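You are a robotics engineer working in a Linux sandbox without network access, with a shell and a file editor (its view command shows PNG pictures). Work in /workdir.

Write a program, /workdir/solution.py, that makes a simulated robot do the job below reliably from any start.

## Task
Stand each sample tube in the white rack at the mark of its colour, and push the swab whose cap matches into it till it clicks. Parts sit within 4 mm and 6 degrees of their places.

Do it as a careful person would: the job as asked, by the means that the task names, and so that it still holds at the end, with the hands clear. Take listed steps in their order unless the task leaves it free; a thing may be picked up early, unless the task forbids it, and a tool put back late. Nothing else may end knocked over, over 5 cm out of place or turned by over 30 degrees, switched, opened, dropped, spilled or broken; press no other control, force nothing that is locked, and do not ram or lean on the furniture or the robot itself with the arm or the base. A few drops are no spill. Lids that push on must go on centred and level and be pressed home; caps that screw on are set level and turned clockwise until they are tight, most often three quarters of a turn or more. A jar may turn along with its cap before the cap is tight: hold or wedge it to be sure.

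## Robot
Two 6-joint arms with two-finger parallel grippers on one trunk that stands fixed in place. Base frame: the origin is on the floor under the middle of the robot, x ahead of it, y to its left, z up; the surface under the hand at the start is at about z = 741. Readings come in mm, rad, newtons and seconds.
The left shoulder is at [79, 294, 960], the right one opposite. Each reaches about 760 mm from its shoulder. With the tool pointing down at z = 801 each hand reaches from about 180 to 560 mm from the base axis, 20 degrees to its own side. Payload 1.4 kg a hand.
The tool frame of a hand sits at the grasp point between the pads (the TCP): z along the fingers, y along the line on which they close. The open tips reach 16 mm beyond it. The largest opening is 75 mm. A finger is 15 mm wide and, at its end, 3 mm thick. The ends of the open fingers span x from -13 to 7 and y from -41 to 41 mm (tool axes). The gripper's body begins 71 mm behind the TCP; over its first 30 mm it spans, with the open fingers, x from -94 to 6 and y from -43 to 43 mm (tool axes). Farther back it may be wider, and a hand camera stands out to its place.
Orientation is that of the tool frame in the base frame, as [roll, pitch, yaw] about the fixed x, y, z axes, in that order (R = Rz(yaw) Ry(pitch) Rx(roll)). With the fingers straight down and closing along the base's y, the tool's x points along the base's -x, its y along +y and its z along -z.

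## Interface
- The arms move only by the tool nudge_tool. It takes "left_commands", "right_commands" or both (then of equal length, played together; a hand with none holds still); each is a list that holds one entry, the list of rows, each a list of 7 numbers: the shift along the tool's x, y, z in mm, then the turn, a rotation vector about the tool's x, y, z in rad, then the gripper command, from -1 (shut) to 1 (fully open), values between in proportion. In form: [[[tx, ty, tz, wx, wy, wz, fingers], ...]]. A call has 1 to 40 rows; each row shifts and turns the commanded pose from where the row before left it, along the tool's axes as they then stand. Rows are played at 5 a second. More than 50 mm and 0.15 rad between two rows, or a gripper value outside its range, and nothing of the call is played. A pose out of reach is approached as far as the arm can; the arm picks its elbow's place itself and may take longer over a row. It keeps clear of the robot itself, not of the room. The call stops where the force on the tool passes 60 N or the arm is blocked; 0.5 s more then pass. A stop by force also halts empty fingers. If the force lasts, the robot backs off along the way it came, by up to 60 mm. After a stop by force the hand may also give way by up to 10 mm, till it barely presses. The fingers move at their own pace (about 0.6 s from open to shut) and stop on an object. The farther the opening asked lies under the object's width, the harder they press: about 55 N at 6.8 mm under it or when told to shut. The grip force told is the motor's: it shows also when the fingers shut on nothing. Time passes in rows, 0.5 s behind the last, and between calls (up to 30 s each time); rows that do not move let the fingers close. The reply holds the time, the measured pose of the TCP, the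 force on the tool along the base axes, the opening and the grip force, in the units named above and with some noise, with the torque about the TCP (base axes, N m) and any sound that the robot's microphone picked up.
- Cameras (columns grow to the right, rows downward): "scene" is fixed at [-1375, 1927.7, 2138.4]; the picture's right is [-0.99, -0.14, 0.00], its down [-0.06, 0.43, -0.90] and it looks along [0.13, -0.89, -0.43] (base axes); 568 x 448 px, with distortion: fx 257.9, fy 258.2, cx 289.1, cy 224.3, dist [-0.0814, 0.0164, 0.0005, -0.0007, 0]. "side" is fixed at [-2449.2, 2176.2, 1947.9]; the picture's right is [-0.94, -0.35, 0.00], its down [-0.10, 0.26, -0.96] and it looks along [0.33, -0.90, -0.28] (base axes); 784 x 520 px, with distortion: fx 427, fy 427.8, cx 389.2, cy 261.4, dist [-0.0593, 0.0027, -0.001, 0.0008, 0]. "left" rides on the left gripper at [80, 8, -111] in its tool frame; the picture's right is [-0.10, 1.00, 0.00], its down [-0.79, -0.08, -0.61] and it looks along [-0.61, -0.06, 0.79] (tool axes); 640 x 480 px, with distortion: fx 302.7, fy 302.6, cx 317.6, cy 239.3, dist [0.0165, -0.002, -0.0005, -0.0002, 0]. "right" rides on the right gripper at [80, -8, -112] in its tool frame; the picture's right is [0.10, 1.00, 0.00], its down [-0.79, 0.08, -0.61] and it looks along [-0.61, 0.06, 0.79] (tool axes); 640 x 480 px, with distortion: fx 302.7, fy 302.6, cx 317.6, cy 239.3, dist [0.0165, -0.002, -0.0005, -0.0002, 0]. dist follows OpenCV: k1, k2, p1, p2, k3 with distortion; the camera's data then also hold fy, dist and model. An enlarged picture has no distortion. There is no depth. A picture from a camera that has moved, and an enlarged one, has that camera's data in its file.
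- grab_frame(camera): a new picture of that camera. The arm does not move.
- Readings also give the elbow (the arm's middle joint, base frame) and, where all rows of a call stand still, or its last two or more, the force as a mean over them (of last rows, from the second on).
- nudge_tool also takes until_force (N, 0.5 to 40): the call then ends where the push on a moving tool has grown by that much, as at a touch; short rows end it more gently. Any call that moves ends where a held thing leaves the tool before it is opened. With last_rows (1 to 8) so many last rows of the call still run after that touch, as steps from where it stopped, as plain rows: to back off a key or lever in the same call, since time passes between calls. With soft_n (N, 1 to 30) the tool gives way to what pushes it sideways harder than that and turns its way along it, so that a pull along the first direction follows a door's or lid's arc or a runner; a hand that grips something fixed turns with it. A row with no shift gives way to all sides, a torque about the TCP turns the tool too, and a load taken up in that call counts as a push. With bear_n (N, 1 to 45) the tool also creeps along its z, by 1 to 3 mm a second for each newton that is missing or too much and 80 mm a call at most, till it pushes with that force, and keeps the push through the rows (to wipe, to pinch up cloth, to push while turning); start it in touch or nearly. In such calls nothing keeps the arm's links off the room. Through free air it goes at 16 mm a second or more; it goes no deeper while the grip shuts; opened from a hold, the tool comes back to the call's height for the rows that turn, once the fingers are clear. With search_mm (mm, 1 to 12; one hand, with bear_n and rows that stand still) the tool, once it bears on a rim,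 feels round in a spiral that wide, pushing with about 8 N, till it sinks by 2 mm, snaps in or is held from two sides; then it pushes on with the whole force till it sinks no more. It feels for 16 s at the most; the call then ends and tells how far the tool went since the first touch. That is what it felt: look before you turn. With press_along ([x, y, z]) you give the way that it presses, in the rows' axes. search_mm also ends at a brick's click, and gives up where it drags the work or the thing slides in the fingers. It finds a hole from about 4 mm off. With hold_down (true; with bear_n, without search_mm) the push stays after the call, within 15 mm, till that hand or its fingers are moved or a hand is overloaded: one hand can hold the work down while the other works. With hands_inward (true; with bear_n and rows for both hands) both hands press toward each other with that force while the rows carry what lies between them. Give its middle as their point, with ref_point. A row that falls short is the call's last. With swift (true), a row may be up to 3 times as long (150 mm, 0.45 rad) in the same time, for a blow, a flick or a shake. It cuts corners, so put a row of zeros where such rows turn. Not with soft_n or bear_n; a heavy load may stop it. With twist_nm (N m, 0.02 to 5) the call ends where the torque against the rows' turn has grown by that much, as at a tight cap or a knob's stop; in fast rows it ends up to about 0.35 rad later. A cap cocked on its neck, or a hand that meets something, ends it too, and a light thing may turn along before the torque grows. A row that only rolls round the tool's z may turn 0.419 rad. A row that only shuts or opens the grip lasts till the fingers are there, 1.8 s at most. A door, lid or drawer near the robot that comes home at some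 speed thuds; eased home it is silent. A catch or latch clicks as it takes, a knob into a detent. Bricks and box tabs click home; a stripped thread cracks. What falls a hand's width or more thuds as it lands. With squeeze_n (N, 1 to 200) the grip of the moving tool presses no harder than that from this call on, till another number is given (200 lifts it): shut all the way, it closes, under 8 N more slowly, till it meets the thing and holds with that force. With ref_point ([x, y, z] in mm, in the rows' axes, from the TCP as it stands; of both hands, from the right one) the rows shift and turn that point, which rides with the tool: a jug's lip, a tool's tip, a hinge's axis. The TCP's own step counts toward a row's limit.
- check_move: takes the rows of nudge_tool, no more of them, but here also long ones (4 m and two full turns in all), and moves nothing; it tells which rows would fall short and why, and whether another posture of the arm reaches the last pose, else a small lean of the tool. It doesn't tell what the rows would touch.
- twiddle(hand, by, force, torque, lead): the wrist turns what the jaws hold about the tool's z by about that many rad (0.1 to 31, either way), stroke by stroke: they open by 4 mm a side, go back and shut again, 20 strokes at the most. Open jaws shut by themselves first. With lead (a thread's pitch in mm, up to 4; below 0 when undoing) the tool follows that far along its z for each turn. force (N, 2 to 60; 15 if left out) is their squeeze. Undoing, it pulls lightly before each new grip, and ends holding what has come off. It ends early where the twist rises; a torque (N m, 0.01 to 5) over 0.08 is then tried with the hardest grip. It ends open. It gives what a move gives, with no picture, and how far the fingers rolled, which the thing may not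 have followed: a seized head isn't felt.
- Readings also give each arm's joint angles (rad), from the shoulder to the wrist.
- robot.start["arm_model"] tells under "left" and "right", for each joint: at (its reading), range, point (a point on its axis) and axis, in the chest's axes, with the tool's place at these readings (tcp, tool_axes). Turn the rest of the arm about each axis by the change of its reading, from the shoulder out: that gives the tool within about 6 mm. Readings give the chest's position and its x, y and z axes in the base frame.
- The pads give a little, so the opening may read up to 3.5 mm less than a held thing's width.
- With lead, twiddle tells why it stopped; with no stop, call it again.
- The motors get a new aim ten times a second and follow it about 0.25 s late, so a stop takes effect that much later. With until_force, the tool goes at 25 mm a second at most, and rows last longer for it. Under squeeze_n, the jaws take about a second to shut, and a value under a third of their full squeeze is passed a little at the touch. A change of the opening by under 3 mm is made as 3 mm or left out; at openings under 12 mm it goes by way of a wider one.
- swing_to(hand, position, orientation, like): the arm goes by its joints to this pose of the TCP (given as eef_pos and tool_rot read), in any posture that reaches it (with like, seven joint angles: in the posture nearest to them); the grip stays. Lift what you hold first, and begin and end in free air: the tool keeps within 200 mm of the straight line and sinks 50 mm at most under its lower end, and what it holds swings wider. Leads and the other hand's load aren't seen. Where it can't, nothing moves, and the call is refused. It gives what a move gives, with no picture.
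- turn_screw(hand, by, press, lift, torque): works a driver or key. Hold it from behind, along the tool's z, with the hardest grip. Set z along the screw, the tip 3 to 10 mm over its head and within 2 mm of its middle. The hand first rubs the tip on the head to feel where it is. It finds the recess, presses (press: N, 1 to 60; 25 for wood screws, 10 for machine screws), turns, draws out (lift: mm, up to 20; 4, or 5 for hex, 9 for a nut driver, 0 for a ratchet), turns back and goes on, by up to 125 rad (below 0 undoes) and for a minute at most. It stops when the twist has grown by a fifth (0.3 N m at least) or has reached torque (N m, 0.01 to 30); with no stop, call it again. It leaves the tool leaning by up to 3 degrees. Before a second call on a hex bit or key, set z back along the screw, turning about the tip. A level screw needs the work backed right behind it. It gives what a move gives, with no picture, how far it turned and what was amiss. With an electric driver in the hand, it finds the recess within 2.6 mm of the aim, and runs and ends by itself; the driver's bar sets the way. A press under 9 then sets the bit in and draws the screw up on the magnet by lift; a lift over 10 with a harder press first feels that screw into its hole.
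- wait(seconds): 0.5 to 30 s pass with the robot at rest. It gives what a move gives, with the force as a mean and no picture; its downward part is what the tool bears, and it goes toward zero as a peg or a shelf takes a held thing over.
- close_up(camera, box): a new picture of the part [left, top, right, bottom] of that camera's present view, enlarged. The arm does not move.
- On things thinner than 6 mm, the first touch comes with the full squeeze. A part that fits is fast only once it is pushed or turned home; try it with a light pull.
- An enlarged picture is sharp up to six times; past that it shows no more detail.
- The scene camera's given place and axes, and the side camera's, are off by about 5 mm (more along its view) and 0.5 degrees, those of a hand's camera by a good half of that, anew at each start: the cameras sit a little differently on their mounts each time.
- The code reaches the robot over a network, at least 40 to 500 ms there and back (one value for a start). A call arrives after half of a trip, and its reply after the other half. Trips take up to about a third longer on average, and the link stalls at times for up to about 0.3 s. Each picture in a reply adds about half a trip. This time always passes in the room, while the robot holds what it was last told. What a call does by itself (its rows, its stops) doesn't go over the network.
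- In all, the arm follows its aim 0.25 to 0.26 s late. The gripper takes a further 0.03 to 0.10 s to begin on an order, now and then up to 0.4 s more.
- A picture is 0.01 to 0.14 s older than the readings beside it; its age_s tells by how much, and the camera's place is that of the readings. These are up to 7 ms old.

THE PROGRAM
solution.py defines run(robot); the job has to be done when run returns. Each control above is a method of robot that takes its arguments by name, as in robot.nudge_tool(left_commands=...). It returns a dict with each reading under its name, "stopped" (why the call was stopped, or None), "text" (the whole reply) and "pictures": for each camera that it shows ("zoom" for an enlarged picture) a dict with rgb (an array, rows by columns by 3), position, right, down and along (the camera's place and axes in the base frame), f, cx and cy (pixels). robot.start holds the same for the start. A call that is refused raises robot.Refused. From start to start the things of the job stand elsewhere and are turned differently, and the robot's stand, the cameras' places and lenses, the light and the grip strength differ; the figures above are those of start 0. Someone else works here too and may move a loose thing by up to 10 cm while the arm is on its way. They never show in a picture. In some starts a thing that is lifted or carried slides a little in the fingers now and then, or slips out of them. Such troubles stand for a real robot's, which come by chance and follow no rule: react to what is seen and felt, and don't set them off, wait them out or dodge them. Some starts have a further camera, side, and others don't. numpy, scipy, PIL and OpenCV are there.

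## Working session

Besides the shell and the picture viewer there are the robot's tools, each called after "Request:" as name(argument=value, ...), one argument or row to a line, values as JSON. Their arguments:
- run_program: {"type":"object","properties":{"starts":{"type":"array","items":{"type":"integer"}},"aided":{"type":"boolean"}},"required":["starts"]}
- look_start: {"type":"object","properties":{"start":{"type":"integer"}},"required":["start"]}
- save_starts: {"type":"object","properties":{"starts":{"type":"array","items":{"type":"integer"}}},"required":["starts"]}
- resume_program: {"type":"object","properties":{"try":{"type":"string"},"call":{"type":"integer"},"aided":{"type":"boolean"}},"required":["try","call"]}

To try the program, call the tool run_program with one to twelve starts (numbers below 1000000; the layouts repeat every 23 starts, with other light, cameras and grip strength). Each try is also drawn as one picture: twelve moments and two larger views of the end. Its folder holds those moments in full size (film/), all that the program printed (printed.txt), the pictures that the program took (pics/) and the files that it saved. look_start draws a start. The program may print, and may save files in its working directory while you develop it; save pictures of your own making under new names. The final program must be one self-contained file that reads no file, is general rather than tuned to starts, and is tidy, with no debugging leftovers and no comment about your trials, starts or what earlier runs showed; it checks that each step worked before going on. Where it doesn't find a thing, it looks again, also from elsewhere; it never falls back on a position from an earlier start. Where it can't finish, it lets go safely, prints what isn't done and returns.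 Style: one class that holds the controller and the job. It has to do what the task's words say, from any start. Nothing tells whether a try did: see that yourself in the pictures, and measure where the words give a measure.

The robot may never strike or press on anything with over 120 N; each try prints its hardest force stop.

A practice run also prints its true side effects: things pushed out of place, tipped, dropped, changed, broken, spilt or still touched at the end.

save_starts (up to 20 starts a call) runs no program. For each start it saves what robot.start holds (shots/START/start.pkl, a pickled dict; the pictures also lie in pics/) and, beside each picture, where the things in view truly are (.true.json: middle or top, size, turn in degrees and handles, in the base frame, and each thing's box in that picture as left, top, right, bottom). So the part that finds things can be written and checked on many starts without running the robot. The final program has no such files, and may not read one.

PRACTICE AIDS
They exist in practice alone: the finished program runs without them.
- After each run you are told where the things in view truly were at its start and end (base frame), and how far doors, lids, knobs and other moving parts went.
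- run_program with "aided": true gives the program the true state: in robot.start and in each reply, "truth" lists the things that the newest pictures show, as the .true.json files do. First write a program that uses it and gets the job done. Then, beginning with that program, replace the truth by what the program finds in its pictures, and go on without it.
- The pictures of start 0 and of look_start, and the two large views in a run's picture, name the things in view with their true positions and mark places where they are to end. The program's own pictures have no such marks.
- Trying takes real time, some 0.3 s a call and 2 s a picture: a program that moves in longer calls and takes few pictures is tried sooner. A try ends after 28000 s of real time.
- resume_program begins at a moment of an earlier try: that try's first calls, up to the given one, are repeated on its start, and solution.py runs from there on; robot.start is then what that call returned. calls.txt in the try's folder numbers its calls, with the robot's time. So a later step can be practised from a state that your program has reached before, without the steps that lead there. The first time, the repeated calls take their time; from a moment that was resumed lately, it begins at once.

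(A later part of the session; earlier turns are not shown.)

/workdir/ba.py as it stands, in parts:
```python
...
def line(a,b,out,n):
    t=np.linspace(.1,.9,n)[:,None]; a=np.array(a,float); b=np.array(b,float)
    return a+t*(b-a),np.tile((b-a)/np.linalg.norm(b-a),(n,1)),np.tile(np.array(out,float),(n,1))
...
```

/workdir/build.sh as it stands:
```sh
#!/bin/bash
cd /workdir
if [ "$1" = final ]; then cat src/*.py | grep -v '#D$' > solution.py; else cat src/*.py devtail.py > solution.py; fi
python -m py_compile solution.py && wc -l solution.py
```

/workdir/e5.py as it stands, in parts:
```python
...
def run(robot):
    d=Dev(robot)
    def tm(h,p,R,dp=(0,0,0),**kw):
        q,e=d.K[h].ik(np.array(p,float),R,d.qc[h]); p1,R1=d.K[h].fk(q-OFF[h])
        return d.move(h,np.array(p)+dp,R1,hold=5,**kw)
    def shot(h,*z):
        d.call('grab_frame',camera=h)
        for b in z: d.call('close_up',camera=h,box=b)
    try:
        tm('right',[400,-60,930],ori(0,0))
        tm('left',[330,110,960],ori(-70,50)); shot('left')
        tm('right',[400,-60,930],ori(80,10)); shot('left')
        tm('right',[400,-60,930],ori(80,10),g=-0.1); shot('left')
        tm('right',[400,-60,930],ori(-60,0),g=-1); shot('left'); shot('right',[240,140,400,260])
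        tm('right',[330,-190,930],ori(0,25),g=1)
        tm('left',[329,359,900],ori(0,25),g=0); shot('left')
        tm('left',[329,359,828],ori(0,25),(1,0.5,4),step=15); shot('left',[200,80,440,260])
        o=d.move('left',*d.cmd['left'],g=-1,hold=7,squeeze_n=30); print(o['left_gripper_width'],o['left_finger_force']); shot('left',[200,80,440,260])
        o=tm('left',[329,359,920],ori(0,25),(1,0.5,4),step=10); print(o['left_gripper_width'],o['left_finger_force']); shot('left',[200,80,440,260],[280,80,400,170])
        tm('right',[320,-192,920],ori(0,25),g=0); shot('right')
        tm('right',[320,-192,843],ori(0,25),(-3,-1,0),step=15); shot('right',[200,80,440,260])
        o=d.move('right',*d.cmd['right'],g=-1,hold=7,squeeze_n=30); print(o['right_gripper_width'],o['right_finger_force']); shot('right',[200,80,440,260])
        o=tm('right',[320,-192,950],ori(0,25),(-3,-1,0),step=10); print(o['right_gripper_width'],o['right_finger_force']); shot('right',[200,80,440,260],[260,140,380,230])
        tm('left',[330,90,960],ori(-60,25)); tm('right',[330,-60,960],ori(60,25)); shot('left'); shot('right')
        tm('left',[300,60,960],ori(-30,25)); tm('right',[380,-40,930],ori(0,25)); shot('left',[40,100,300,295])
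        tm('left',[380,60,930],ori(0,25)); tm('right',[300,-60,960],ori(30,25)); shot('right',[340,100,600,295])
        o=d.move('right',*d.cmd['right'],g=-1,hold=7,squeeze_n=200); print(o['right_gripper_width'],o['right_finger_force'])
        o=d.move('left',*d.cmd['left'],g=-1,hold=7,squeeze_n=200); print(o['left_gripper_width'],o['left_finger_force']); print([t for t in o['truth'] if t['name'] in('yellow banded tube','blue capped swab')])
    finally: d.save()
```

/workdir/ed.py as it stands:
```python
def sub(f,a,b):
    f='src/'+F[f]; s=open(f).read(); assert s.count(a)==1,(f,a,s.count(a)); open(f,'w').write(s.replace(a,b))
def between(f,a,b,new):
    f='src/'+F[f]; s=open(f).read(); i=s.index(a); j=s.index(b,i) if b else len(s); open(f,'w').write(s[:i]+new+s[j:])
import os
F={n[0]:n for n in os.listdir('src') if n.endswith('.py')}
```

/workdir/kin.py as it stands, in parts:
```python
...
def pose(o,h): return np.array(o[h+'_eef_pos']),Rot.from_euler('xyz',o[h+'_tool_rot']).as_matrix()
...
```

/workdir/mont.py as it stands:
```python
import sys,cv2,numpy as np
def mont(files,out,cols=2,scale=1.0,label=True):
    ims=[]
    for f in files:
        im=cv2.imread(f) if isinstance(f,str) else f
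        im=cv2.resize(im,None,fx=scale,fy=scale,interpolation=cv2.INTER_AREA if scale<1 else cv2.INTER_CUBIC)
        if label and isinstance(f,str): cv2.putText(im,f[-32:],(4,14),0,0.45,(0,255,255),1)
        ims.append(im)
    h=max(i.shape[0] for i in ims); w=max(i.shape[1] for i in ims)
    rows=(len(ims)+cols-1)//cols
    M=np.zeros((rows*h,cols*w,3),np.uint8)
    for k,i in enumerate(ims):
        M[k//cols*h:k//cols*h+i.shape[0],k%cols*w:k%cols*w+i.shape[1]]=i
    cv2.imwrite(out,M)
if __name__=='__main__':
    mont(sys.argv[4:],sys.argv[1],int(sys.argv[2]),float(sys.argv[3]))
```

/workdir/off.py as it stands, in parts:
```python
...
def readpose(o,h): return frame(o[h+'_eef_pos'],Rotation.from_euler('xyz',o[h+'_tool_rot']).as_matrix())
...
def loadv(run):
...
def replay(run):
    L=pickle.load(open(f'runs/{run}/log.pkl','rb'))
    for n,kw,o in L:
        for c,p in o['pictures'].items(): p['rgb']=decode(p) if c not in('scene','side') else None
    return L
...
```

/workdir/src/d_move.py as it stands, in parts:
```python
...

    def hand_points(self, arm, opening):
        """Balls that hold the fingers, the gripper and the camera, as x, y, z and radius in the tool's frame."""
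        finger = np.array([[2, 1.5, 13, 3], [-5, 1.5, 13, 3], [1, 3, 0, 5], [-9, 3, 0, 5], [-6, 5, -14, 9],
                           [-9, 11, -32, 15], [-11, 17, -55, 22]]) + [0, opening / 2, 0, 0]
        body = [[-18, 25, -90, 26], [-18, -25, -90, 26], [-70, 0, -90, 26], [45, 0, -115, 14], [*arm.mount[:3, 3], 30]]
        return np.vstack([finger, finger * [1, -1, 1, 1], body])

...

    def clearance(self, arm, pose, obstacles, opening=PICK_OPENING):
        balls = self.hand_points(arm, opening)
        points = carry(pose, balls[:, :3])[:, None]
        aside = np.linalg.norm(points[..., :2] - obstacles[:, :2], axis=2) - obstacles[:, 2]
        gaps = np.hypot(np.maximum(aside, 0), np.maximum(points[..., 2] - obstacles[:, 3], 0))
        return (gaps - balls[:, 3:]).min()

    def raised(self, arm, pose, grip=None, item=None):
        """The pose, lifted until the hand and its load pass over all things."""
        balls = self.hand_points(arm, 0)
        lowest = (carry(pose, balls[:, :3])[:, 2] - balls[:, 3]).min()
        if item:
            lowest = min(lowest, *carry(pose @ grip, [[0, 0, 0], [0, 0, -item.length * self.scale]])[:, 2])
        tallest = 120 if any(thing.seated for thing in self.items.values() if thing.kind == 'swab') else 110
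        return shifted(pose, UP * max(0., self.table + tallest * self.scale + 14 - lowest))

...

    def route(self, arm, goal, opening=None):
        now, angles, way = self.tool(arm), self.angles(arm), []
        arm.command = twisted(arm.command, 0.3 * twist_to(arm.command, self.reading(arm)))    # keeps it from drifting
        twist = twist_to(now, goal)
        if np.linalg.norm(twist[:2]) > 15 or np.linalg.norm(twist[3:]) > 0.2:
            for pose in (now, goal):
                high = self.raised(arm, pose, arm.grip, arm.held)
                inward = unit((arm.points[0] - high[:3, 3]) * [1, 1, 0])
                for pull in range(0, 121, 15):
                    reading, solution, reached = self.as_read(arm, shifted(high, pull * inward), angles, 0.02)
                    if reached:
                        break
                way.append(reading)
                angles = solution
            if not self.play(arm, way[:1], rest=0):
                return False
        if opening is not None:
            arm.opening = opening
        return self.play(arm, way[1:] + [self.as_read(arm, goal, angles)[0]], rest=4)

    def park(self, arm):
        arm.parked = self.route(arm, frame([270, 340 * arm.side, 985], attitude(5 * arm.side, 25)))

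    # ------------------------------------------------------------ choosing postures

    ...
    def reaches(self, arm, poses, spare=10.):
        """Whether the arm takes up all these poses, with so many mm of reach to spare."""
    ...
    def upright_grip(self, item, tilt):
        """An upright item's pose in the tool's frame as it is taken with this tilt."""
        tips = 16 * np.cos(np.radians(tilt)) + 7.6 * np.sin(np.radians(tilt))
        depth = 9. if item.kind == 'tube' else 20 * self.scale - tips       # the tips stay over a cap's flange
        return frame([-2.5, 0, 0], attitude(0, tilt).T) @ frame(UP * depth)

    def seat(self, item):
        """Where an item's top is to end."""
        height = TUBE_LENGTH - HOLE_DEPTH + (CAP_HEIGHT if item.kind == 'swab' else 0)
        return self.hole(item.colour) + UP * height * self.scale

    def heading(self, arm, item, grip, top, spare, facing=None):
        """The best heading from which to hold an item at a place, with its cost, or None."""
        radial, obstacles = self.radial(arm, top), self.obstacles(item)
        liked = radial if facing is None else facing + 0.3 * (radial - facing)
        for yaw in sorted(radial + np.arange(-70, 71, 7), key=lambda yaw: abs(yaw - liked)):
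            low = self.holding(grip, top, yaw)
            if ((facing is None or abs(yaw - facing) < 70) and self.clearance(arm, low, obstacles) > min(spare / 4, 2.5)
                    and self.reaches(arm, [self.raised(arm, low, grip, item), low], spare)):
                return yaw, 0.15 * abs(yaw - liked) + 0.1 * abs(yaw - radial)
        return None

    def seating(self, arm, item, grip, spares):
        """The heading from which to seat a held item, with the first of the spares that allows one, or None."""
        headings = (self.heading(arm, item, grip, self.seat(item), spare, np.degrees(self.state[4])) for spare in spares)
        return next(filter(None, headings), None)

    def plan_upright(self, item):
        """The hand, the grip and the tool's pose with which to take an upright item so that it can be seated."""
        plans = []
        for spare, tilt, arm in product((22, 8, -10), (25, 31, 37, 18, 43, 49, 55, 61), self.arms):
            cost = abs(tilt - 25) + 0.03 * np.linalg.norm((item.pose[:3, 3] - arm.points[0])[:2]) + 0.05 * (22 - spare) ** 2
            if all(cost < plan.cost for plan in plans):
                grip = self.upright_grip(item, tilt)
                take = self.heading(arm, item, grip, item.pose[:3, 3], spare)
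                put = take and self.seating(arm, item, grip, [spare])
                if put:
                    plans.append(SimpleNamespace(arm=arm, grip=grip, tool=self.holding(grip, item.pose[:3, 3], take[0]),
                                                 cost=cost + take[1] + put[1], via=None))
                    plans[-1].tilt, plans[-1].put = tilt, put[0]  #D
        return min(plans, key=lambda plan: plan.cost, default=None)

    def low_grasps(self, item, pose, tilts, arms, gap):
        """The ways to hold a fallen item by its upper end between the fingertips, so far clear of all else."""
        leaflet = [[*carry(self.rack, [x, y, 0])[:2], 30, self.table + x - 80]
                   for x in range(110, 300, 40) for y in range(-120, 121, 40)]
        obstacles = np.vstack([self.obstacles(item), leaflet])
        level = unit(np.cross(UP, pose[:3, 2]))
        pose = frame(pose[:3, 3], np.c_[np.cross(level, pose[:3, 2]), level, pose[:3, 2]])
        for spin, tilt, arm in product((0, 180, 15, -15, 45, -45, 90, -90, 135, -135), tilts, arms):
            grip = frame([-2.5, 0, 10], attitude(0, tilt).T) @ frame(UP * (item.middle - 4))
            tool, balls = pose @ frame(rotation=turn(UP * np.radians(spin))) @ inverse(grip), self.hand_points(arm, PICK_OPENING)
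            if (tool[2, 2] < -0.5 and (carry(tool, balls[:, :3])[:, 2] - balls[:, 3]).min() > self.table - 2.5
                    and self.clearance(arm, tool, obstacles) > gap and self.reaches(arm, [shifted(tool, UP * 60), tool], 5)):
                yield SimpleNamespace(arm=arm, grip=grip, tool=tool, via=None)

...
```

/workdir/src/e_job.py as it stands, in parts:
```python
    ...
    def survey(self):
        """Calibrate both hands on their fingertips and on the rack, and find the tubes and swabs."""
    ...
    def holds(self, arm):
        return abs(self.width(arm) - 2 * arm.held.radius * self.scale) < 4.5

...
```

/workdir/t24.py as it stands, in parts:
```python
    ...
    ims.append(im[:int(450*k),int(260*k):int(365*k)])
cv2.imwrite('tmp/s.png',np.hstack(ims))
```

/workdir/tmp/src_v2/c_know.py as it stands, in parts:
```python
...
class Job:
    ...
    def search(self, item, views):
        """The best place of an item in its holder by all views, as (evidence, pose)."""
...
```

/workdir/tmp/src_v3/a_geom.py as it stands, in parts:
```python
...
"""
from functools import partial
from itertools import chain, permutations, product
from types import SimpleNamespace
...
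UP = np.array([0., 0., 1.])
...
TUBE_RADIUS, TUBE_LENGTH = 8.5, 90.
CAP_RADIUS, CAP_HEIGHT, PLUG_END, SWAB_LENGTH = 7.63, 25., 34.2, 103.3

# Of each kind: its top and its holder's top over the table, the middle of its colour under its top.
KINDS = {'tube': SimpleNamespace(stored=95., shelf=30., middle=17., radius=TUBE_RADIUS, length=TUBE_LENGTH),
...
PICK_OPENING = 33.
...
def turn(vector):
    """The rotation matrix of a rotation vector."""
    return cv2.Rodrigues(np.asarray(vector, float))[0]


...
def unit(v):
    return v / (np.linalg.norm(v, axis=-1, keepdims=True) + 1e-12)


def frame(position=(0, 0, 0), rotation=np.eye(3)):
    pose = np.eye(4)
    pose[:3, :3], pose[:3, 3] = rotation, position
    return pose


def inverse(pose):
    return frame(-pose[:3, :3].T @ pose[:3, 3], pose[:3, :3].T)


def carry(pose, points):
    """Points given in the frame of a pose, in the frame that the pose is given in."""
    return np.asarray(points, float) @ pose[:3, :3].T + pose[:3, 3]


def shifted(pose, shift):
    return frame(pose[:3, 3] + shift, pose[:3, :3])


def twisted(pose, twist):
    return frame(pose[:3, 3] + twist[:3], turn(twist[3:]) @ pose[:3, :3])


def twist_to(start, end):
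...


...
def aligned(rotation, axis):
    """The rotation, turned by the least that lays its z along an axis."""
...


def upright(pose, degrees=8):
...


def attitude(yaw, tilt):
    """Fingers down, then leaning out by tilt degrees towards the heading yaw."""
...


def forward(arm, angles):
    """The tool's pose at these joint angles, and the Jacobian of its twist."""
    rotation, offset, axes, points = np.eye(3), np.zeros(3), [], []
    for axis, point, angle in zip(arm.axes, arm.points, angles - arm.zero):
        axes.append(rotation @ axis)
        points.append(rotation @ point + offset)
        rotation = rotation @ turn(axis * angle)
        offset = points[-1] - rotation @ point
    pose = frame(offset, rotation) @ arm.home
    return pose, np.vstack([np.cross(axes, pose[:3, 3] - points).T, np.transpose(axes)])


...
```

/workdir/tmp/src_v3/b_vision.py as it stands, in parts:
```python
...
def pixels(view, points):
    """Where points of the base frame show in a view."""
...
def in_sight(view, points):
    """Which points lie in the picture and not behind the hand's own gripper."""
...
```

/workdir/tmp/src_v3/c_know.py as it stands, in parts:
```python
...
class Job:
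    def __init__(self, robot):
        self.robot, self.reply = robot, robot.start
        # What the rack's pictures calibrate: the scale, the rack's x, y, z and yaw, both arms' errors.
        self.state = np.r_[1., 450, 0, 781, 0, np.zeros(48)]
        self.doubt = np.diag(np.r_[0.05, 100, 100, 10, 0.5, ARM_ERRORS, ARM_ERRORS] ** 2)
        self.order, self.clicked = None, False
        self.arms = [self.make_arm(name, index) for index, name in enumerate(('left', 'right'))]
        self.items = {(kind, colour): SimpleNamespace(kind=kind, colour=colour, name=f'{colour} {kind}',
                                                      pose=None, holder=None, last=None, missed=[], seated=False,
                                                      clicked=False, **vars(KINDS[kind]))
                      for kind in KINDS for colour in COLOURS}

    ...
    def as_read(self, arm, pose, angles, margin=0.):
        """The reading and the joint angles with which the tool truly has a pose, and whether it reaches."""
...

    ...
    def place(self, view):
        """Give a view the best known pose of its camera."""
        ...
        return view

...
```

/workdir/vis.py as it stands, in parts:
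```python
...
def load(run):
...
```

Request:
run_program(
  starts=[0],
)

```text
start 0: the program ran to its end; ended at 32 s after 14 calls; force stops 0; side effects: none; picture: runs/016_start0/film.png
truly, at the start (base frame, mm): red banded tube middle [429.0, 282.0, 791.0], turned -128.0 degrees; yellow banded tube middle [329.0, 359.0, 791.0], turned -128.0 degrees; green banded tube middle [463.0, 256.0, 791.0], turned -128.0 degrees; blue banded tube middle [362.0, 334.0, 791.0], turned -128.0 degrees; purple banded tube middle [396.0, 308.0, 791.0], turned -128.0 degrees; red capped swab middle [362.0, -188.0, 800.0], turned -84.0 degrees; yellow capped swab middle [488.0, -176.0, 800.0], turned -84.0 degrees; green capped swab middle [404.0, -184.0, 800.0], turned -84.0 degrees; blue capped swab middle [320.0, -192.0, 800.0], turned -84.0 degrees; purple capped swab middle [446.0, -180.0, 800.0], turned -84.0 degrees; grey tube block middle [396.0, 308.0, 756.0], turned -128.0 degrees; sample swab leaflet middle [645.0, 119.0, 874.0], turned -85.0 degrees; swab stand middle [404.0, -184.0, 783.0], turned -84.0 degrees; teal swab middle [497.0, 455.0, 756.0], turned -5.0 degrees; teal swab middle [499.0, 480.0, 756.0], turned -5.0 degrees; oil stained swab middle [501.0, 506.0, 756.0], turned -5.0 degrees
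truly, at the end (base frame, mm): yellow banded tube middle [329.0, 359.0, 791.0], turned -128.0 degrees; red capped swab middle [362.0, -188.0, 800.0], turned -84.0 degrees; yellow capped swab middle [488.0, -176.0, 800.0], turned -84.0 degrees; green capped swab middle [404.0, -184.0, 800.0], turned -84.0 degrees; blue capped swab middle [320.0, -192.0, 800.0], turned -84.0 degrees; purple capped swab middle [446.0, -180.0, 800.0], turned -84.0 degrees; swab stand middle [404.0, -184.0, 783.0], turned -84.0 degrees; sample swab leaflet middle [645.0, 119.0, 874.0], turned -85.0 degrees; grey tube block middle [396.0, 308.0, 756.0], turned -128.0 degrees
```

```bash
cd /workdir && ./build.sh && cat > t29.py <<'E'
exec(open('off.py').read())
L,V=loadv('016_start0')
job=Job(SimpleNamespace(start=replay('016_start0')[0][2]))
ims=[]
for v in V[2:]:
    T=readpose(v.o,'right'); op=v.o['right_gripper_width']
    im=np.uint8(np.clip(255*(v.image[:,:,::-1]/255)**0.6,0,255)).copy()
    for b in job.hand_points(job.arms[1],op):
        P=carry(T,b[:3]); u=pixels(v,P); d=carry(inverse(v.camera),P)[2]
        cv2.circle(im,tuple(np.round(u).astype(int).tolist()),int(b[3]*v.focal[0]/d),(0,255,255),1)
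    ims.append(im[0:330,110:530])
cv2.imwrite('tmp/s.png',np.vstack([np.hstack(ims[:3]),np.hstack(ims[3:6])]))
E
python t29.py
```

```text
1193 solution.py
```

View /workdir/tmp/s.png

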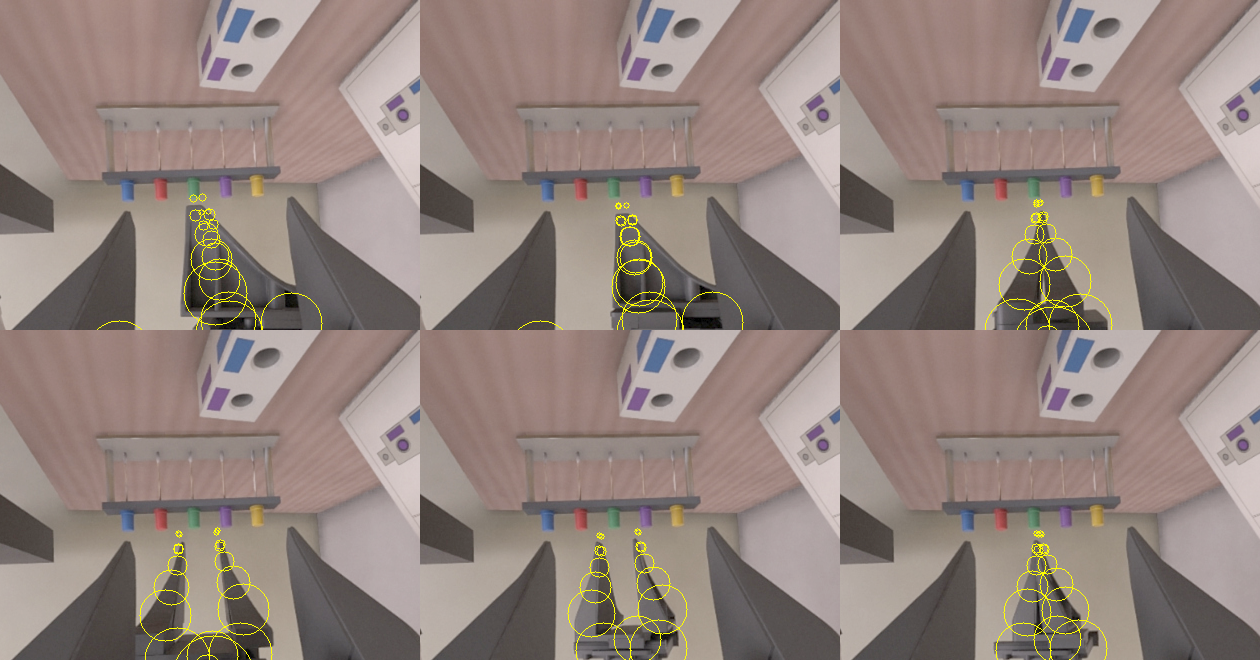

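```bash
cd /workdir && cat > t30.py <<'E'
exec(open('off.py').read())
L,V=loadv('016_start0'); V=V[2:]
k=4
def ortho(v,axis,lo,hi,fixed):
    T=readpose(v.o,'right')
    a,z=np.meshgrid(np.arange(lo,hi,1/k),np.arange(-150,25,1/k))
    P=np.zeros(a.shape+(3,)); P[...,axis]=a; P[...,2]=z; P[...,1-axis]=fixed
    u=pixels(v,carry(T,P))
    im=cv2.remap(np.uint8(np.clip(255*(v.image[:,:,::-1]/255)**0.55,0,255)),np.float32(u),None,cv2.INTER_CUBIC)
    for t in range(-200,200,20):
        x=(t-lo)*k; y=(t+150)*k
        cv2.line(im,(x,0),(x,8),(0,255,255),1); cv2.putText(im,str(t),(x-12,20),0,.4,(0,255,255),1); cv2.putText(im,str(t),(0,y+4),0,.4,(0,255,255),1)
        for s in range(-200,200,20): cv2.circle(im,(x,(s+150)*k),1,(0,255,255),-1)
    return im
cv2.imwrite('tmp/s.png',np.hstack([ortho(V[1],0,-115,125,0),ortho(V[3],1,-65,65,0)]))
E
python t30.py
```

```text
(no output)
```

View /workdir/tmp/s.png

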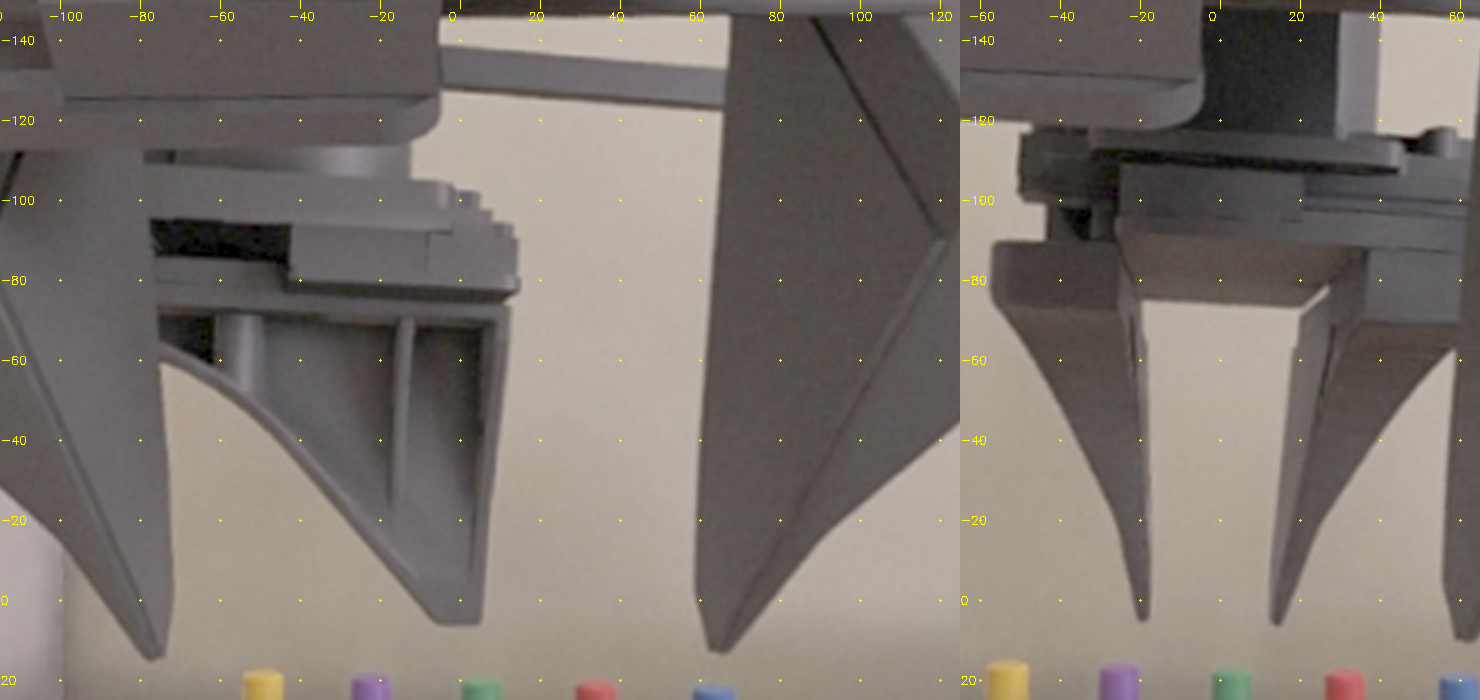

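```bash
cd /workdir && cat > t31.py <<'E'
exec(open('off.py').read())
class Fake:
    Refused=Exception
    def __init__(s,L): s.L=L; s.i=0; s.start=L[0][2]
    def __getattr__(s,name):
        def call(**kw):
            s.i+=1; assert s.L[s.i][0]==name,(s.i,name); return s.L[s.i][2]
        return call
L=replay('015_start92'); job=Job(Fake(L)); VV=[]
ol=job.look
job.look=lambda *a:(VV.append(ol(*a)),VV[-1])[1]
job.survey(); s=job.scale; print(s,len(VV))
def ortho(v,F,z,xr,yr,k=2.5):
    y,x=np.meshgrid(np.arange(*yr,1/k),np.arange(*xr,1/k))
    u=pixels(job.place(v),carry(F,s*np.stack([x,y,0*x+z],-1)))
    im=cv2.remap(np.uint8(v.image[:,:,::-1]),np.float32(u),None,cv2.INTER_CUBIC)
    for t in range(-200,200,20):
        cv2.putText(im,str(t),(int((t-yr[0])*k)-12,12),0,.35,(0,255,255),1); cv2.putText(im,str(t),(0,int((t-xr[0])*k)+4),0,.35,(0,255,255),1)
        for q in range(-200,200,20): cv2.circle(im,(int((t-yr[0])*k),int((q-xr[0])*k)),1,(0,255,255),-1)
    return im
P=np.array([i.pose[:3,3] for i in job.items.values() if i.kind=='swab']); c=P.mean(0); d=np.linalg.svd(P-c)[2][0]
F=frame([*c[:2],job.table],turn(UP*np.arctan2(-d[0],d[1])))
cv2.imwrite('tmp/s.png',np.vstack([np.hstack([ortho(VV[0],job.rack,0,(-50,50),(-140,140)),ortho(VV[-1],job.rack,0,(-50,50),(-140,140))]),np.hstack([ortho(VV[-3],F,85,(-50,50),(-140,140)),ortho(VV[-3],F,5,(-50,50),(-140,140))])]))
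E
python t31.py
```

```text
1.0083985453793756 6
```

View /workdir/tmp/s.png

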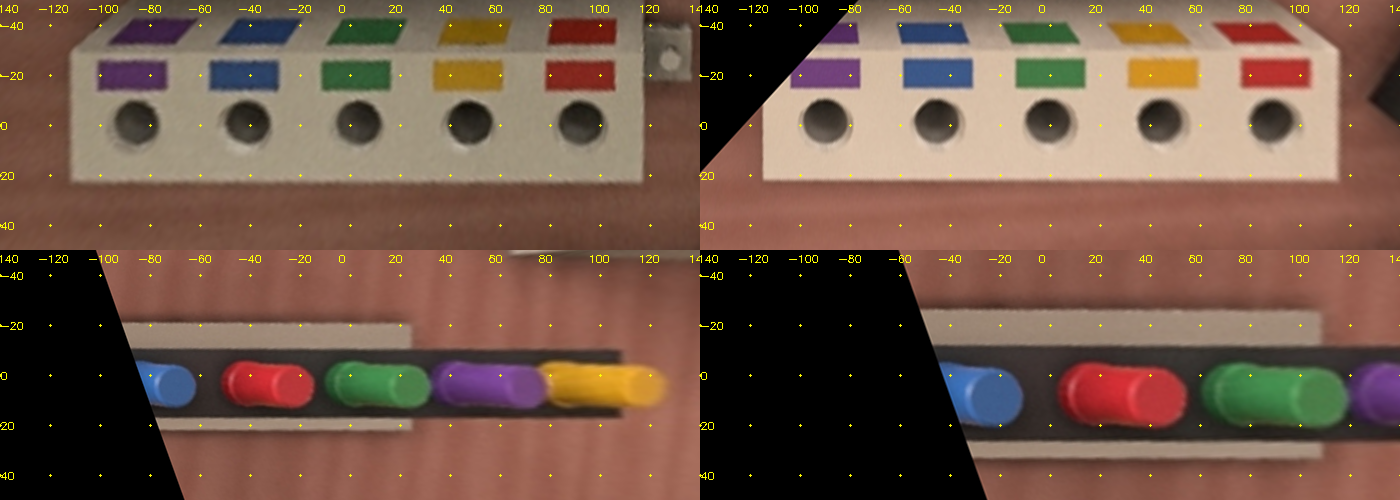

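```bash
cd /workdir && python - <<'E'
from ed import *
between('a',"# Of each kind:","PICK_OPENING","""# Of each kind: its top over the table in its holder, that holder's half width and height,
# the middle of its colour under its top, and how far under its top a fallen one can be taken.
KINDS = {'tube': SimpleNamespace(stored=95., shelf=(24., 30.), middle=17., holds=(13, 30, 45, 60, 77),
                                 radius=TUBE_RADIUS, length=TUBE_LENGTH),
         'swab': SimpleNamespace(stored=110., shelf=(14., 85.), middle=12., holds=(8,),
                                 radius=CAP_RADIUS, length=SWAB_LENGTH)}

# A finger from the gripper's body to its tip: z in the tool's frame, its least x, its thickness.
FINGER = np.array([[-100, -94, 28], [-62, -94, 28], [-52, -75, 25], [-30, -45, 15], [-12, -30, 8], [16, -6, 3]])

""")
sub('a',"def forward(arm, angles):",'''def finger_hull():
    """Points on the finger that lies towards the tool's y, with the fingers shut."""
    points = []
    for z in np.linspace(-100, 16, 16):
        back, thickness = (np.interp(z, FINGER[:, 0], FINGER[:, column]) for column in (1, 2))
        points += product(np.linspace(6, back, 2 - int(back / 14)), (0, thickness), [z])
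    return np.array(points)


def gaps(points, boxes):
    """How far each point is from the nearest of the boxes; less than zero within one.

    A box stands on the table and is x, y, yaw, its half sizes along x and y, a radius round that, and its top.
    """
    local = ((points[:, None, :2] - boxes[:, :2]) @ [1, 1j]) * np.exp(-1j * boxes[:, 2])
    x, y, z = abs(local.real) - boxes[:, 3], abs(local.imag) - boxes[:, 4], points[:, 2:] - boxes[:, 6]
    aside = np.where(np.minimum(x, y) > 0, np.hypot(x, y), np.maximum(x, y)) - boxes[:, 5]
    return np.where(np.minimum(aside, z) > 0, np.hypot(aside, z), np.maximum(aside, z)).min(1)


def forward(arm, angles):''')
sub('a',"from functools import partial","from functools import cache, partial")
sub('a',"def finger_hull():","@cache\ndef finger_hull():")
between('d',"    def hand_points(","    def raised(",'''    def hand_points(self, arm, pose, opening):
        """Points on the fingers, the gripper and the camera, and the radius to keep clear round each."""
        finger = finger_hull() + [0, opening / 2, 0]
        points = np.vstack([finger, finger * [1, -1, 1], [45, 0, -115], arm.mount[:3, 3]])
        return carry(pose, points), np.r_[np.zeros(2 * len(finger)), 14, 28]

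    def obstacles(self, spared=None):
        """Boxes round the rack, the holders and the items."""
        scale = self.scale
        boxes = [[*carry(self.rack, [-4, 0, 0])[:2], self.state[4], 26 * scale, 115 * scale, 0, self.state[3]]]
        for name, kind in KINDS.items():
            spots = [item.holder for item in self.items.values() if item.kind == name and item.holder is not None]
            if spots:
                a, b = max(product(spots, spots), key=lambda ends: np.linalg.norm(ends[1] - ends[0]))
                boxes.append([*(a + b) / 2, np.arctan2(*(b - a)[::-1]), np.linalg.norm(b - a) / 2 + 27 * scale,
                              kind.shelf[0] * scale, 2, self.table + kind.shelf[1] * scale])
        for item in self.items.values():
            if item.pose is not None and item is not spared:
                fallen = not upright(item.pose)
                for x, y, z in carry(item.pose, np.outer(np.linspace(0, -item.length * scale, 8 if fallen else 1), UP)):
                    boxes.append([x, y, 0, 0, 0, 9 * scale, z + 9 * scale * fallen])
        return np.array(boxes)

    def clearance(self, arm, pose, obstacles, opening=PICK_OPENING):
        points, radii = self.hand_points(arm, pose, opening)
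        return (gaps(points, obstacles) - radii).min()

    def lowest(self, arm, pose, opening=0.):
        points, radii = self.hand_points(arm, pose, opening)
        return (points[:, 2] - radii).min()

''')
sub('d',"""        balls = self.hand_points(arm, 0)
        lowest = (carry(pose, balls[:, :3])[:, 2] - balls[:, 3]).min()
""","""        lowest = self.lowest(arm, pose)
""")
sub('d',"self.clearance(arm, low, obstacles) > min(spare / 4, 2.5)","self.clearance(arm, low, obstacles) > min(3 + spare / 4, 6)")
sub('d',"""                                                 cost=cost + take[1] + put[1], via=None))""","""                                                 opening=PICK_OPENING, cost=cost + take[1] + put[1], via=None))""")
between('d',"    def route(","    def park(",'''    def route(self, arm, goal, opening=None):
        now, angles, way = self.tool(arm), self.angles(arm), []
        arm.command = twisted(arm.command, 0.3 * twist_to(arm.command, self.reading(arm)))    # keeps it from drifting
        twist, stations = twist_to(now, goal), [now, goal]
        swing = self.as_read(arm, goal, arm.zero)[1] - angles
        if np.abs(swing[3:]).max() > 1.1:          # a wide turn follows the joints, so that the wrist stays in its range
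            stations[1:1] = [forward(arm, angles + share * swing)[0] for share in (1 / 3, 2 / 3)]
        if np.linalg.norm(twist[:2]) > 15 or np.linalg.norm(twist[3:]) > 0.2:
            for pose in stations:
                high = self.raised(arm, pose, arm.grip, arm.held)
                inward = unit((arm.points[0] - high[:3, 3]) * [1, 1, 0])
                for pull in range(0, 121, 15):
                    reading, solution, reached = self.as_read(arm, shifted(high, pull * inward), angles, 0.02)
                    if reached:
                        break
                way.append(reading)
                angles = solution
            if not self.play(arm, way[:1], rest=0):
                return False
        if opening is not None:
            arm.opening = opening
        return self.play(arm, way[1:] + [self.as_read(arm, goal, angles)[0]], rest=4)

''')
between('d',"    def low_grasps(",None,'''    def low_grasps(self, item, pose, tilts, depths, least):
        """The ways in reach to hold a fallen item between the fingertips, at least so far clear of all else, best first."""
        leaflet = [[*carry(self.rack, [x, 0, 0])[:2], self.state[4], 20, 190, 0, self.table + 1.3 * (x - 110)]
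                   for x in range(120, 300, 40)]
        obstacles, level = np.vstack([self.obstacles(item), leaflet]), unit(np.cross(UP, pose[:3, 2]))
        pose, ways = frame(pose[:3, 3], np.c_[np.cross(level, pose[:3, 2]), level, pose[:3, 2]]), []
        for tilt, depth, spin in product(tilts, depths, range(0, 360, 15)):
            grip = frame([-1, 0, 10], attitude(0, tilt).T) @ frame(UP * depth * self.scale)
            tool = pose @ frame(rotation=turn(UP * np.radians(spin))) @ inverse(grip)
            for play in (13, 7) if tool[2, 2] < -0.5 else ():
                opening = 2 * item.radius * self.scale + play
                short = max(self.table - self.lowest(self.arms[0], tool, opening), 0) / -tool[2, 2]
                gap = self.clearance(self.arms[0], tool, obstacles, opening)
                if short < 4.5 and gap > least:
                    cost = 15 * tool[2, 2] - min(gap, 7) - 0.35 * play + 0.7 * short + 0.03 * depth
                    cost += item.failures * self.chance.uniform(0, 2)
                    ways.append(dict(grip=shifted(grip, UP * short), tool=tool @ frame(-UP * short), opening=opening, cost=cost))
                    ways[-1].update(info=(tilt, depth, spin, play, round(gap, 1)))  #D
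        for way in sorted(ways, key=lambda way: way['cost']):
            for arm in sorted(self.arms, key=lambda arm: np.linalg.norm(arm.points[0] - pose[:3, 3])):
                if self.reaches(arm, [way['tool'] @ frame(-45 * UP), way['tool']], 5):
                    yield SimpleNamespace(arm=arm, via=None, **way)

    def plan_fallen(self, item):
        """How to take a fallen item: so that it can be seated, or else so that it can be laid down more handily."""
        def direct(pose, gap):
            return next((plan for plan in self.low_grasps(item, pose, (31, 43, 55, 61), item.holds[:1], gap)
                         if self.seating(plan.arm, item, plan.grip, [8])), None)

        plan, obstacles = direct(item.pose, 3), self.obstacles(item)
        if plan:
            return plan
        places = (frame([x, y, self.table + item.radius * self.scale], turn(UP * np.radians(yaw)) @ turn([0, np.pi / 2, 0]))
                  for x, y, yaw in product((330, 280, 380), (0, -70, 70, -140, 140), (-70, 70, -100, 100, -35, 35, 0)))
        along = np.outer(np.linspace(0, -item.length, 5), UP)
        places = list(islice((place for place in places if gaps(carry(place, along), obstacles).min() > 30 and direct(place, 15)), 6))
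        for plan in self.low_grasps(item, item.pose, (*range(-135, -44, 15), *range(45, 136, 15)), item.holds, -6):
            for place in places:
                plan.via = place @ frame(rotation=turn(UP * np.pi * (plan.grip[2, 0] < 0)))
                tool = plan.via @ inverse(plan.grip)
                if (self.clearance(plan.arm, tool, obstacles) > 10 and self.lowest(plan.arm, tool) > self.table - 1
                        and self.reaches(plan.arm, [shifted(tool, UP * 45), tool])):
                    return plan
        return None

''')
sub('a',"from itertools import chain, permutations, product","from itertools import chain, islice, permutations, product")
sub('c',"self.order, self.clicked = None, False","self.order, self.clicked, self.chance = None, False, np.random.default_rng(0)")
sub('c',"missed=[], seated=False,\n                                                      clicked=False,","missed=[], failures=0,\n                                                      seated=False, clicked=False,")
E
cat > fake.py <<'E'
exec(open('off.py').read())
def jobfrom(run,tubes_in=False):
    """a job with the calibration state of a logged run, read from its notes"""
    L=pickle.load(open(f'runs/{run}/log.pkl','rb')); N=pickle.load(open(f'runs/{run}/notes.pkl','rb'))
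    job=Job(SimpleNamespace(start=L[0][2])); n=N[-1]
    job.state[:5]=n['scale'],*n['rack'][:3,3],np.arctan2(n['rack'][1,0],n['rack'][0,0]); job.order=n['order']
    for n in N:
        it=job.items[n['kind'],n['colour']]
        if it.holder is None: it.pose=frame(n['pose'][:3,3]); it.holder=it.pose[:2,3]
    if tubes_in:
        for it in job.items.values():
            if it.kind=='tube': it.pose=frame(job.seat(it)); it.seated=True
    return job
E
cat > t32.py <<'E'
exec(open('fake.py').read())
job=jobfrom('015_start92',True); print(job.state[:5]); arm=job.arms[0]
print(np.degrees(arm.limits).T)
# reach map of the tool's tilt, radial heading
for z in (15,60,130,200):
    print(z,[(r,min([t for t in range(-60,60,5) if job.reaches(arm,[frame([79+r,294,job.table+z],attitude(0,t))],5)],default=None)) for r in range(150,560,50)])
job=jobfrom('014_start57',True); it=job.items['swab','yellow']
it.pose=frame([375.4,-111.1,746],aligned(np.eye(3),unit(np.array([0.12,-0.99,-0.04]))))
t=time.time(); p=job.plan_fallen(it); print(time.time()-t,p and (p.arm.name,p.info,p.via))
E
python t32.py
```

```text
[  1.01 430.69  68.42 780.18  -0.06]
[[-148.  -88.    2.  -88.    2. -118.]
 [ 173.  118.  175.   88.  178.  118.]]
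15 [(150, -60), (200, -55), (250, -45), (300, -35), (350, -25), (400, -15), (450, 0), (500, 10), (550, 20)]
60 [(150, -60), (200, -50), (250, -40), (300, -30), (350, -20), (400, -10), (450, 0), (500, 10), (550, 25)]
130 [(150, -50), (200, -40), (250, -30), (300, -20), (350, -15), (400, -5), (450, 5), (500, 15), (550, 25)]
200 [(150, -30), (200, -20), (250, -15), (300, -10), (350, -5), (400, 5), (450, 10), (500, 20), (550, 35)]
0.5856499671936035 None
```

```bash
cd /workdir && cat > t32.py <<'E'
exec(open('fake.py').read())
job=jobfrom('014_start57',True); it=job.items['swab','yellow']; print(job.state[:5],job.table); print(job.obstacles(it)[:3])
it.pose=frame([375.4,-111.1,746],aligned(np.eye(3),unit(np.array([0.12,-0.99,-0.04]))))
for p in islice(job.low_grasps(it, it.pose, (*range(-135, -44, 15), *range(45, 136, 15)), it.holds, -6),12): print(p.arm.name,p.info,round(p.cost,1),p.tool[:3,2])
obstacles=job.obstacles(it);along = np.outer(np.linspace(0, -it.length, 5), UP)
for x in (280,330):
  for y in (0,-70,70,-140,140):
    out=[]
    for yaw in range(-180,180,30):
        place=frame([x, y, job.table + it.radius * job.scale], turn(UP * np.radians(yaw)) @ turn([0, np.pi / 2, 0]))
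        P=list(job.low_grasps(it,place,(31,43,55,61),it.holds[:1],15))
        S=[p for p in P if job.seating(p.arm,it,p.grip,[8])]
        if P: out.append((yaw,round(gaps(carry(place, along), obstacles).min()),len(P),len(S),''.join(sorted({p.arm.name[0] for p in P}))))
    print(x,y,out)
for arm in job.arms:
    print(arm.name,[(t,job.seating(arm,it,job.upright_grip(it,t),[8])) for t in (43,49,55,61,67,73)])
E
python t32.py
```

```text
[  0.93 422.58 -19.44 776.48  -0.01] 739.1730106014068
[[418.58 -19.41  -0.01  24.25 107.27   0.   776.48]
 [347.7  227.06   0.09 105.7   22.39   2.   767.16]
 [333.27 -41.63  -1.74 274.01  13.06   2.   818.46]]
right (75, 8, 0, 7, np.float64(-2.2)) -14.3 [-0.04  0.3  -0.95]
right (90, 8, 0, 7, np.float64(-3.0)) -14.2 [-0.    0.04 -1.  ]
right (75, 8, 0, 13, np.float64(-5.1)) -13.4 [-0.04  0.3  -0.95]
right (90, 8, 0, 13, np.float64(-6.0)) -13.3 [-0.    0.04 -1.  ]
left (105, 8, 0, 7, np.float64(-4.6)) -12.1 [ 0.03 -0.22 -0.98]
right (60, 8, 0, 7, np.float64(-2.8)) -11.5 [-0.06  0.53 -0.85]
right (60, 8, 0, 13, np.float64(-5.8)) -10.7 [-0.06  0.53 -0.85]
280 0 [(-180, -7, 8, 8, 'lr'), (-150, -15, 4, 4, 'l'), (-120, 8, 3, 3, 'l'), (120, -9, 4, 4, 'r'), (150, -4, 4, 4, 'r')]
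280 -70 []
280 70 [(-180, -10, 6, 6, 'lr'), (-150, -7, 4, 4, 'l'), (-120, 20, 4, 4, 'l'), (150, -14, 4, 4, 'r')]
280 -140 []
280 140 [(-180, -9, 4, 4, 'r'), (-150, -12, 4, 4, 'l'), (-120, -21, 4, 4, 'l')]
330 0 []
330 -70 []
330 70 []
330 -140 []
330 140 []
left [(43, (np.float64(-9.405341029019361), np.float64(3.1236799535132387))), (49, (np.float64(-9.405341029019361), np.float64(3.1236799535132387))), (55, (np.float64(-9.405341029019361), np.float64(3.1236799535132387))), (61, (np.float64(-9.405341029019361), np.float64(3.1236799535132387))), (67, (np.float64(-9.405341029019361), np.float64(3.1236799535132387))), (73, (np.float64(-9.405341029019361), np.float64(3.1236799535132387)))]
right [(43, (np.float64(13.634103903169226), np.float64(3.0228216713930403))), (49, (np.float64(13.634103903169226), np.float64(3.0228216713930403))), (55, (np.float64(13.634103903169226), np.float64(3.0228216713930403))), (61, (np.float64(6.634103903169226), np.float64(4.32717832860696))), (67, (np.float64(6.634103903169226), np.float64(4.32717832860696))), (73, (np.float64(-0.36589609683077384), np.float64(6.07717832860696)))]
```

```bash
cd /workdir && python - <<'E'
from ed import *
between('d',"            if spots:\n","        for item in self.items.values():\n            if item.pose is not None","""            for spot in spots:
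                x, y = sorted(spots - spot, key=np.linalg.norm)[:2][-1]
                boxes.append([*spot, np.arctan2(y, x), 27 * scale, kind.shelf[0] * scale, 1, self.table + kind.shelf[1] * scale])
""")
s=open('fake.py').read()
s=s.replace("""    for n in N:
        it=job.items[n['kind'],n['colour']]
        if it.holder is None: it.pose=frame(n['pose'][:3,3]); it.holder=it.pose[:2,3]
""","""    import re
    for l in [l for l in open(f'runs/{run}/notes.txt') if ' store ' in l][:10]:
        w=l.split(); it=job.items[w[4],w[3]]; m=re.search(r'array\\((\\[.*?\\])',l)
        if m and int(w[5])>4: it.pose=frame(eval(m.group(1))); it.holder=it.pose[:2,3]
""")
open('fake.py','w').write(s)
E
grep ' store ' runs/014_start57/notes.txt | head -10; python t32.py | head -n -2
```

```text
[24 42s] store red tube 35 (array([384.83, 229.93, 829.31]), array([-0.02, -0.01,  1.  ])) 5
[24 42s] store yellow tube 14 (array([268.9 , 217.51, 829.95]), array([-0.  , -0.01,  1.  ])) 4
[24 42s] store green tube 20 (array([423.61, 233.19, 829.27]), array([-0.01,  0.01,  1.  ])) 5
[24 42s] store blue tube 15 (array([307.96, 221.44, 829.5 ]), array([-0.01, -0.01,  1.  ])) 2
[24 42s] store purple tube 43 (array([346.19, 226.59, 829.11]), array([-0.03,  0.  ,  1.  ])) 5
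[24 42s] store red swab 6 (array([374.79, 203.7 , 843.15]), array([ 0., -0.,  1.])) 4
[24 42s] store yellow swab 37 (array([ 420.33, -205.01,  842.68]), array([-0.02, -0.02,  1.  ])) 4
[24 42s] store green swab 23 (array([ 355.72, -246.85,  842.14]), array([0.01, 0.  , 1.  ])) 3
[24 42s] store blue swab 7 (array([ 289.87, -290.36,  841.98]), array([0.01, 0.  , 1.  ])) 2
[24 42s] store purple swab 15 (array([ 387.6 , -219.2 ,  842.71]), array([0., 0., 1.])) 5
[  0.93 422.58 -19.44 776.48  -0.01] 739.1730106014068
[[418.58 -19.41  -0.01  24.25 107.27   0.   776.48]
 [384.83 229.93  -3.06  25.19  22.39   1.   767.16]
 [268.9  217.51   0.1   25.19  22.39   1.   767.16]]
right (-90, 8, 195, 7, np.float64(3.6)) -18.5 [ 0.25  0.07 -0.97]
right (90, 8, 15, 7, np.float64(3.1)) -18.0 [ 0.25  0.07 -0.97]
right (-105, 8, 195, 7, np.float64(4.0)) -18.0 [ 0.27 -0.19 -0.94]
left (105, 8, 15, 7, np.float64(4.1)) -17.8 [ 0.27 -0.19 -0.94]
right (-90, 8, 195, 13, np.float64(0.8)) -17.2 [ 0.25  0.07 -0.97]
right (90, 8, 15, 13, np.float64(0.6)) -17.0 [ 0.25  0.07 -0.97]
right (-105, 8, 195, 13, np.float64(1.1)) -16.7 [ 0.27 -0.19 -0.94]
right (-105, 8, 180, 7, np.float64(-0.7)) -16.2 [ 0.03 -0.22 -0.98]
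right (-90, 8, 180, 7, np.float64(-1.5)) -15.7 [-0.    0.04 -1.  ]
right (-105, 8, 180, 13, np.float64(-3.6)) -15.3 [ 0.03 -0.22 -0.98]
left (105, 8, 0, 7, np.float64(-1.8)) -14.9 [ 0.03 -0.22 -0.98]
right (-90, 8, 180, 13, np.float64(-4.5)) -14.8 [-0.    0.04 -1.  ]
280 0 [(-180, 11, 8, 8, 'lr'), (-150, 25, 4, 4, 'l'), (-120, 64, 4, 4, 'l'), (-60, 104, 3, 3, 'r'), (60, 114, 4, 4, 'l'), (120, 62, 4, 4, 'r'), (150, 25, 4, 4, 'r')]
280 -70 [(-180, 11, 6, 6, 'lr'), (-150, 25, 4, 4, 'l'), (-60, 114, 4, 4, 'r'), (60, 114, 5, 5, 'lr'), (90, 90, 4, 4, 'r'), (120, 63, 4, 4, 'r'), (150, 24, 4, 4, 'r')]
280 70 [(-180, 12, 6, 6, 'lr'), (-150, 42, 4, 4, 'l'), (-120, 36, 4, 4, 'l'), (-90, 22, 4, 4, 'l'), (-60, 37, 5, 5, 'lr'), (150, 25, 4, 4, 'r')]
280 -140 [(-180, 17, 4, 4, 'l'), (60, 71, 6, 6, 'lr'), (90, 31, 4, 4, 'r'), (120, 15, 4, 4, 'r'), (150, 18, 4, 4, 'r')]
280 140 [(-180, 37, 4, 4, 'r'), (-150, -7, 4, 4, 'l'), (-120, -12, 4, 4, 'l'), (-90, -15, 4, 4, 'l'), (-60, 2, 6, 6, 'lr')]
330 0 [(-150, -24, 4, 4, 'l'), (-120, 14, 4, 4, 'l'), (120, 12, 4, 4, 'r'), (150, -23, 4, 4, 'r')]
330 -70 [(-180, -14, 4, 4, 'l'), (-150, -23, 4, 4, 'l'), (90, 52, 2, 2, 'r'), (120, 27, 4, 4, 'r'), (150, -5, 4, 4, 'r')]
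330 70 [(-180, -12, 4, 4, 'r'), (-150, 21, 4, 4, 'l'), (-120, 19, 4, 4, 'l'), (-90, 27, 2, 2, 'l'), (150, -24, 4, 4, 'r')]
330 -140 [(-180, 13, 4, 4, 'l'), (90, 5, 4, 4, 'r'), (120, -7, 4, 4, 'r'), (150, -1, 4, 4, 'r')]
330 140 [(-180, 37, 1, 1, 'r'), (-150, 6, 4, 4, 'l'), (-120, -21, 4, 4, 'l'), (-90, -9, 4, 4, 'l')]
```

```bash
cd /workdir && cat > t33.py <<'E'
exec(open('fake.py').read())
ims=[]
for n in (92,93,94,72,73,74,75,76,77,78,79,80):
    run=f'015_start{n}'; job=jobfrom(run); L,V=loadv(run); k=0.36
    y,x=np.meshgrid(np.arange(480,-480,-1/k),np.arange(800,50,-1/k)); P=np.stack([x,y,0*x+job.table],-1)
    acc=[]
    for v in [v for v in V if v.zoom<1.05][:8]:
        u=pixels(v,P); ok=in_sight(v,P.reshape(-1,3)).reshape(x.shape)&(carry(inverse(v.camera),P)[...,2]>30)
        im=cv2.remap(v.image[:,:,::-1].copy(),np.float32(u),None,cv2.INTER_LINEAR); im[~ok]=np.nan; acc.append(im)
    import warnings; warnings.simplefilter('ignore')
    im=np.uint8(np.nan_to_num(np.nanmedian(acc,0)))
    for X in (200,300,400):
        for Y in (-200,-100,0,100,200): cv2.circle(im,(int((480-Y)*k),int((800-X)*k)),1,(0,255,255),-1)
    cv2.putText(im,str(n%23),(4,16),0,.55,(255,255,255),2); ims.append(im)
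cv2.imwrite('tmp/s.png',np.vstack([np.hstack(ims[i:i+4]) for i in (0,4,8)]))
E
python t33.py
```

```text
(no output)
```

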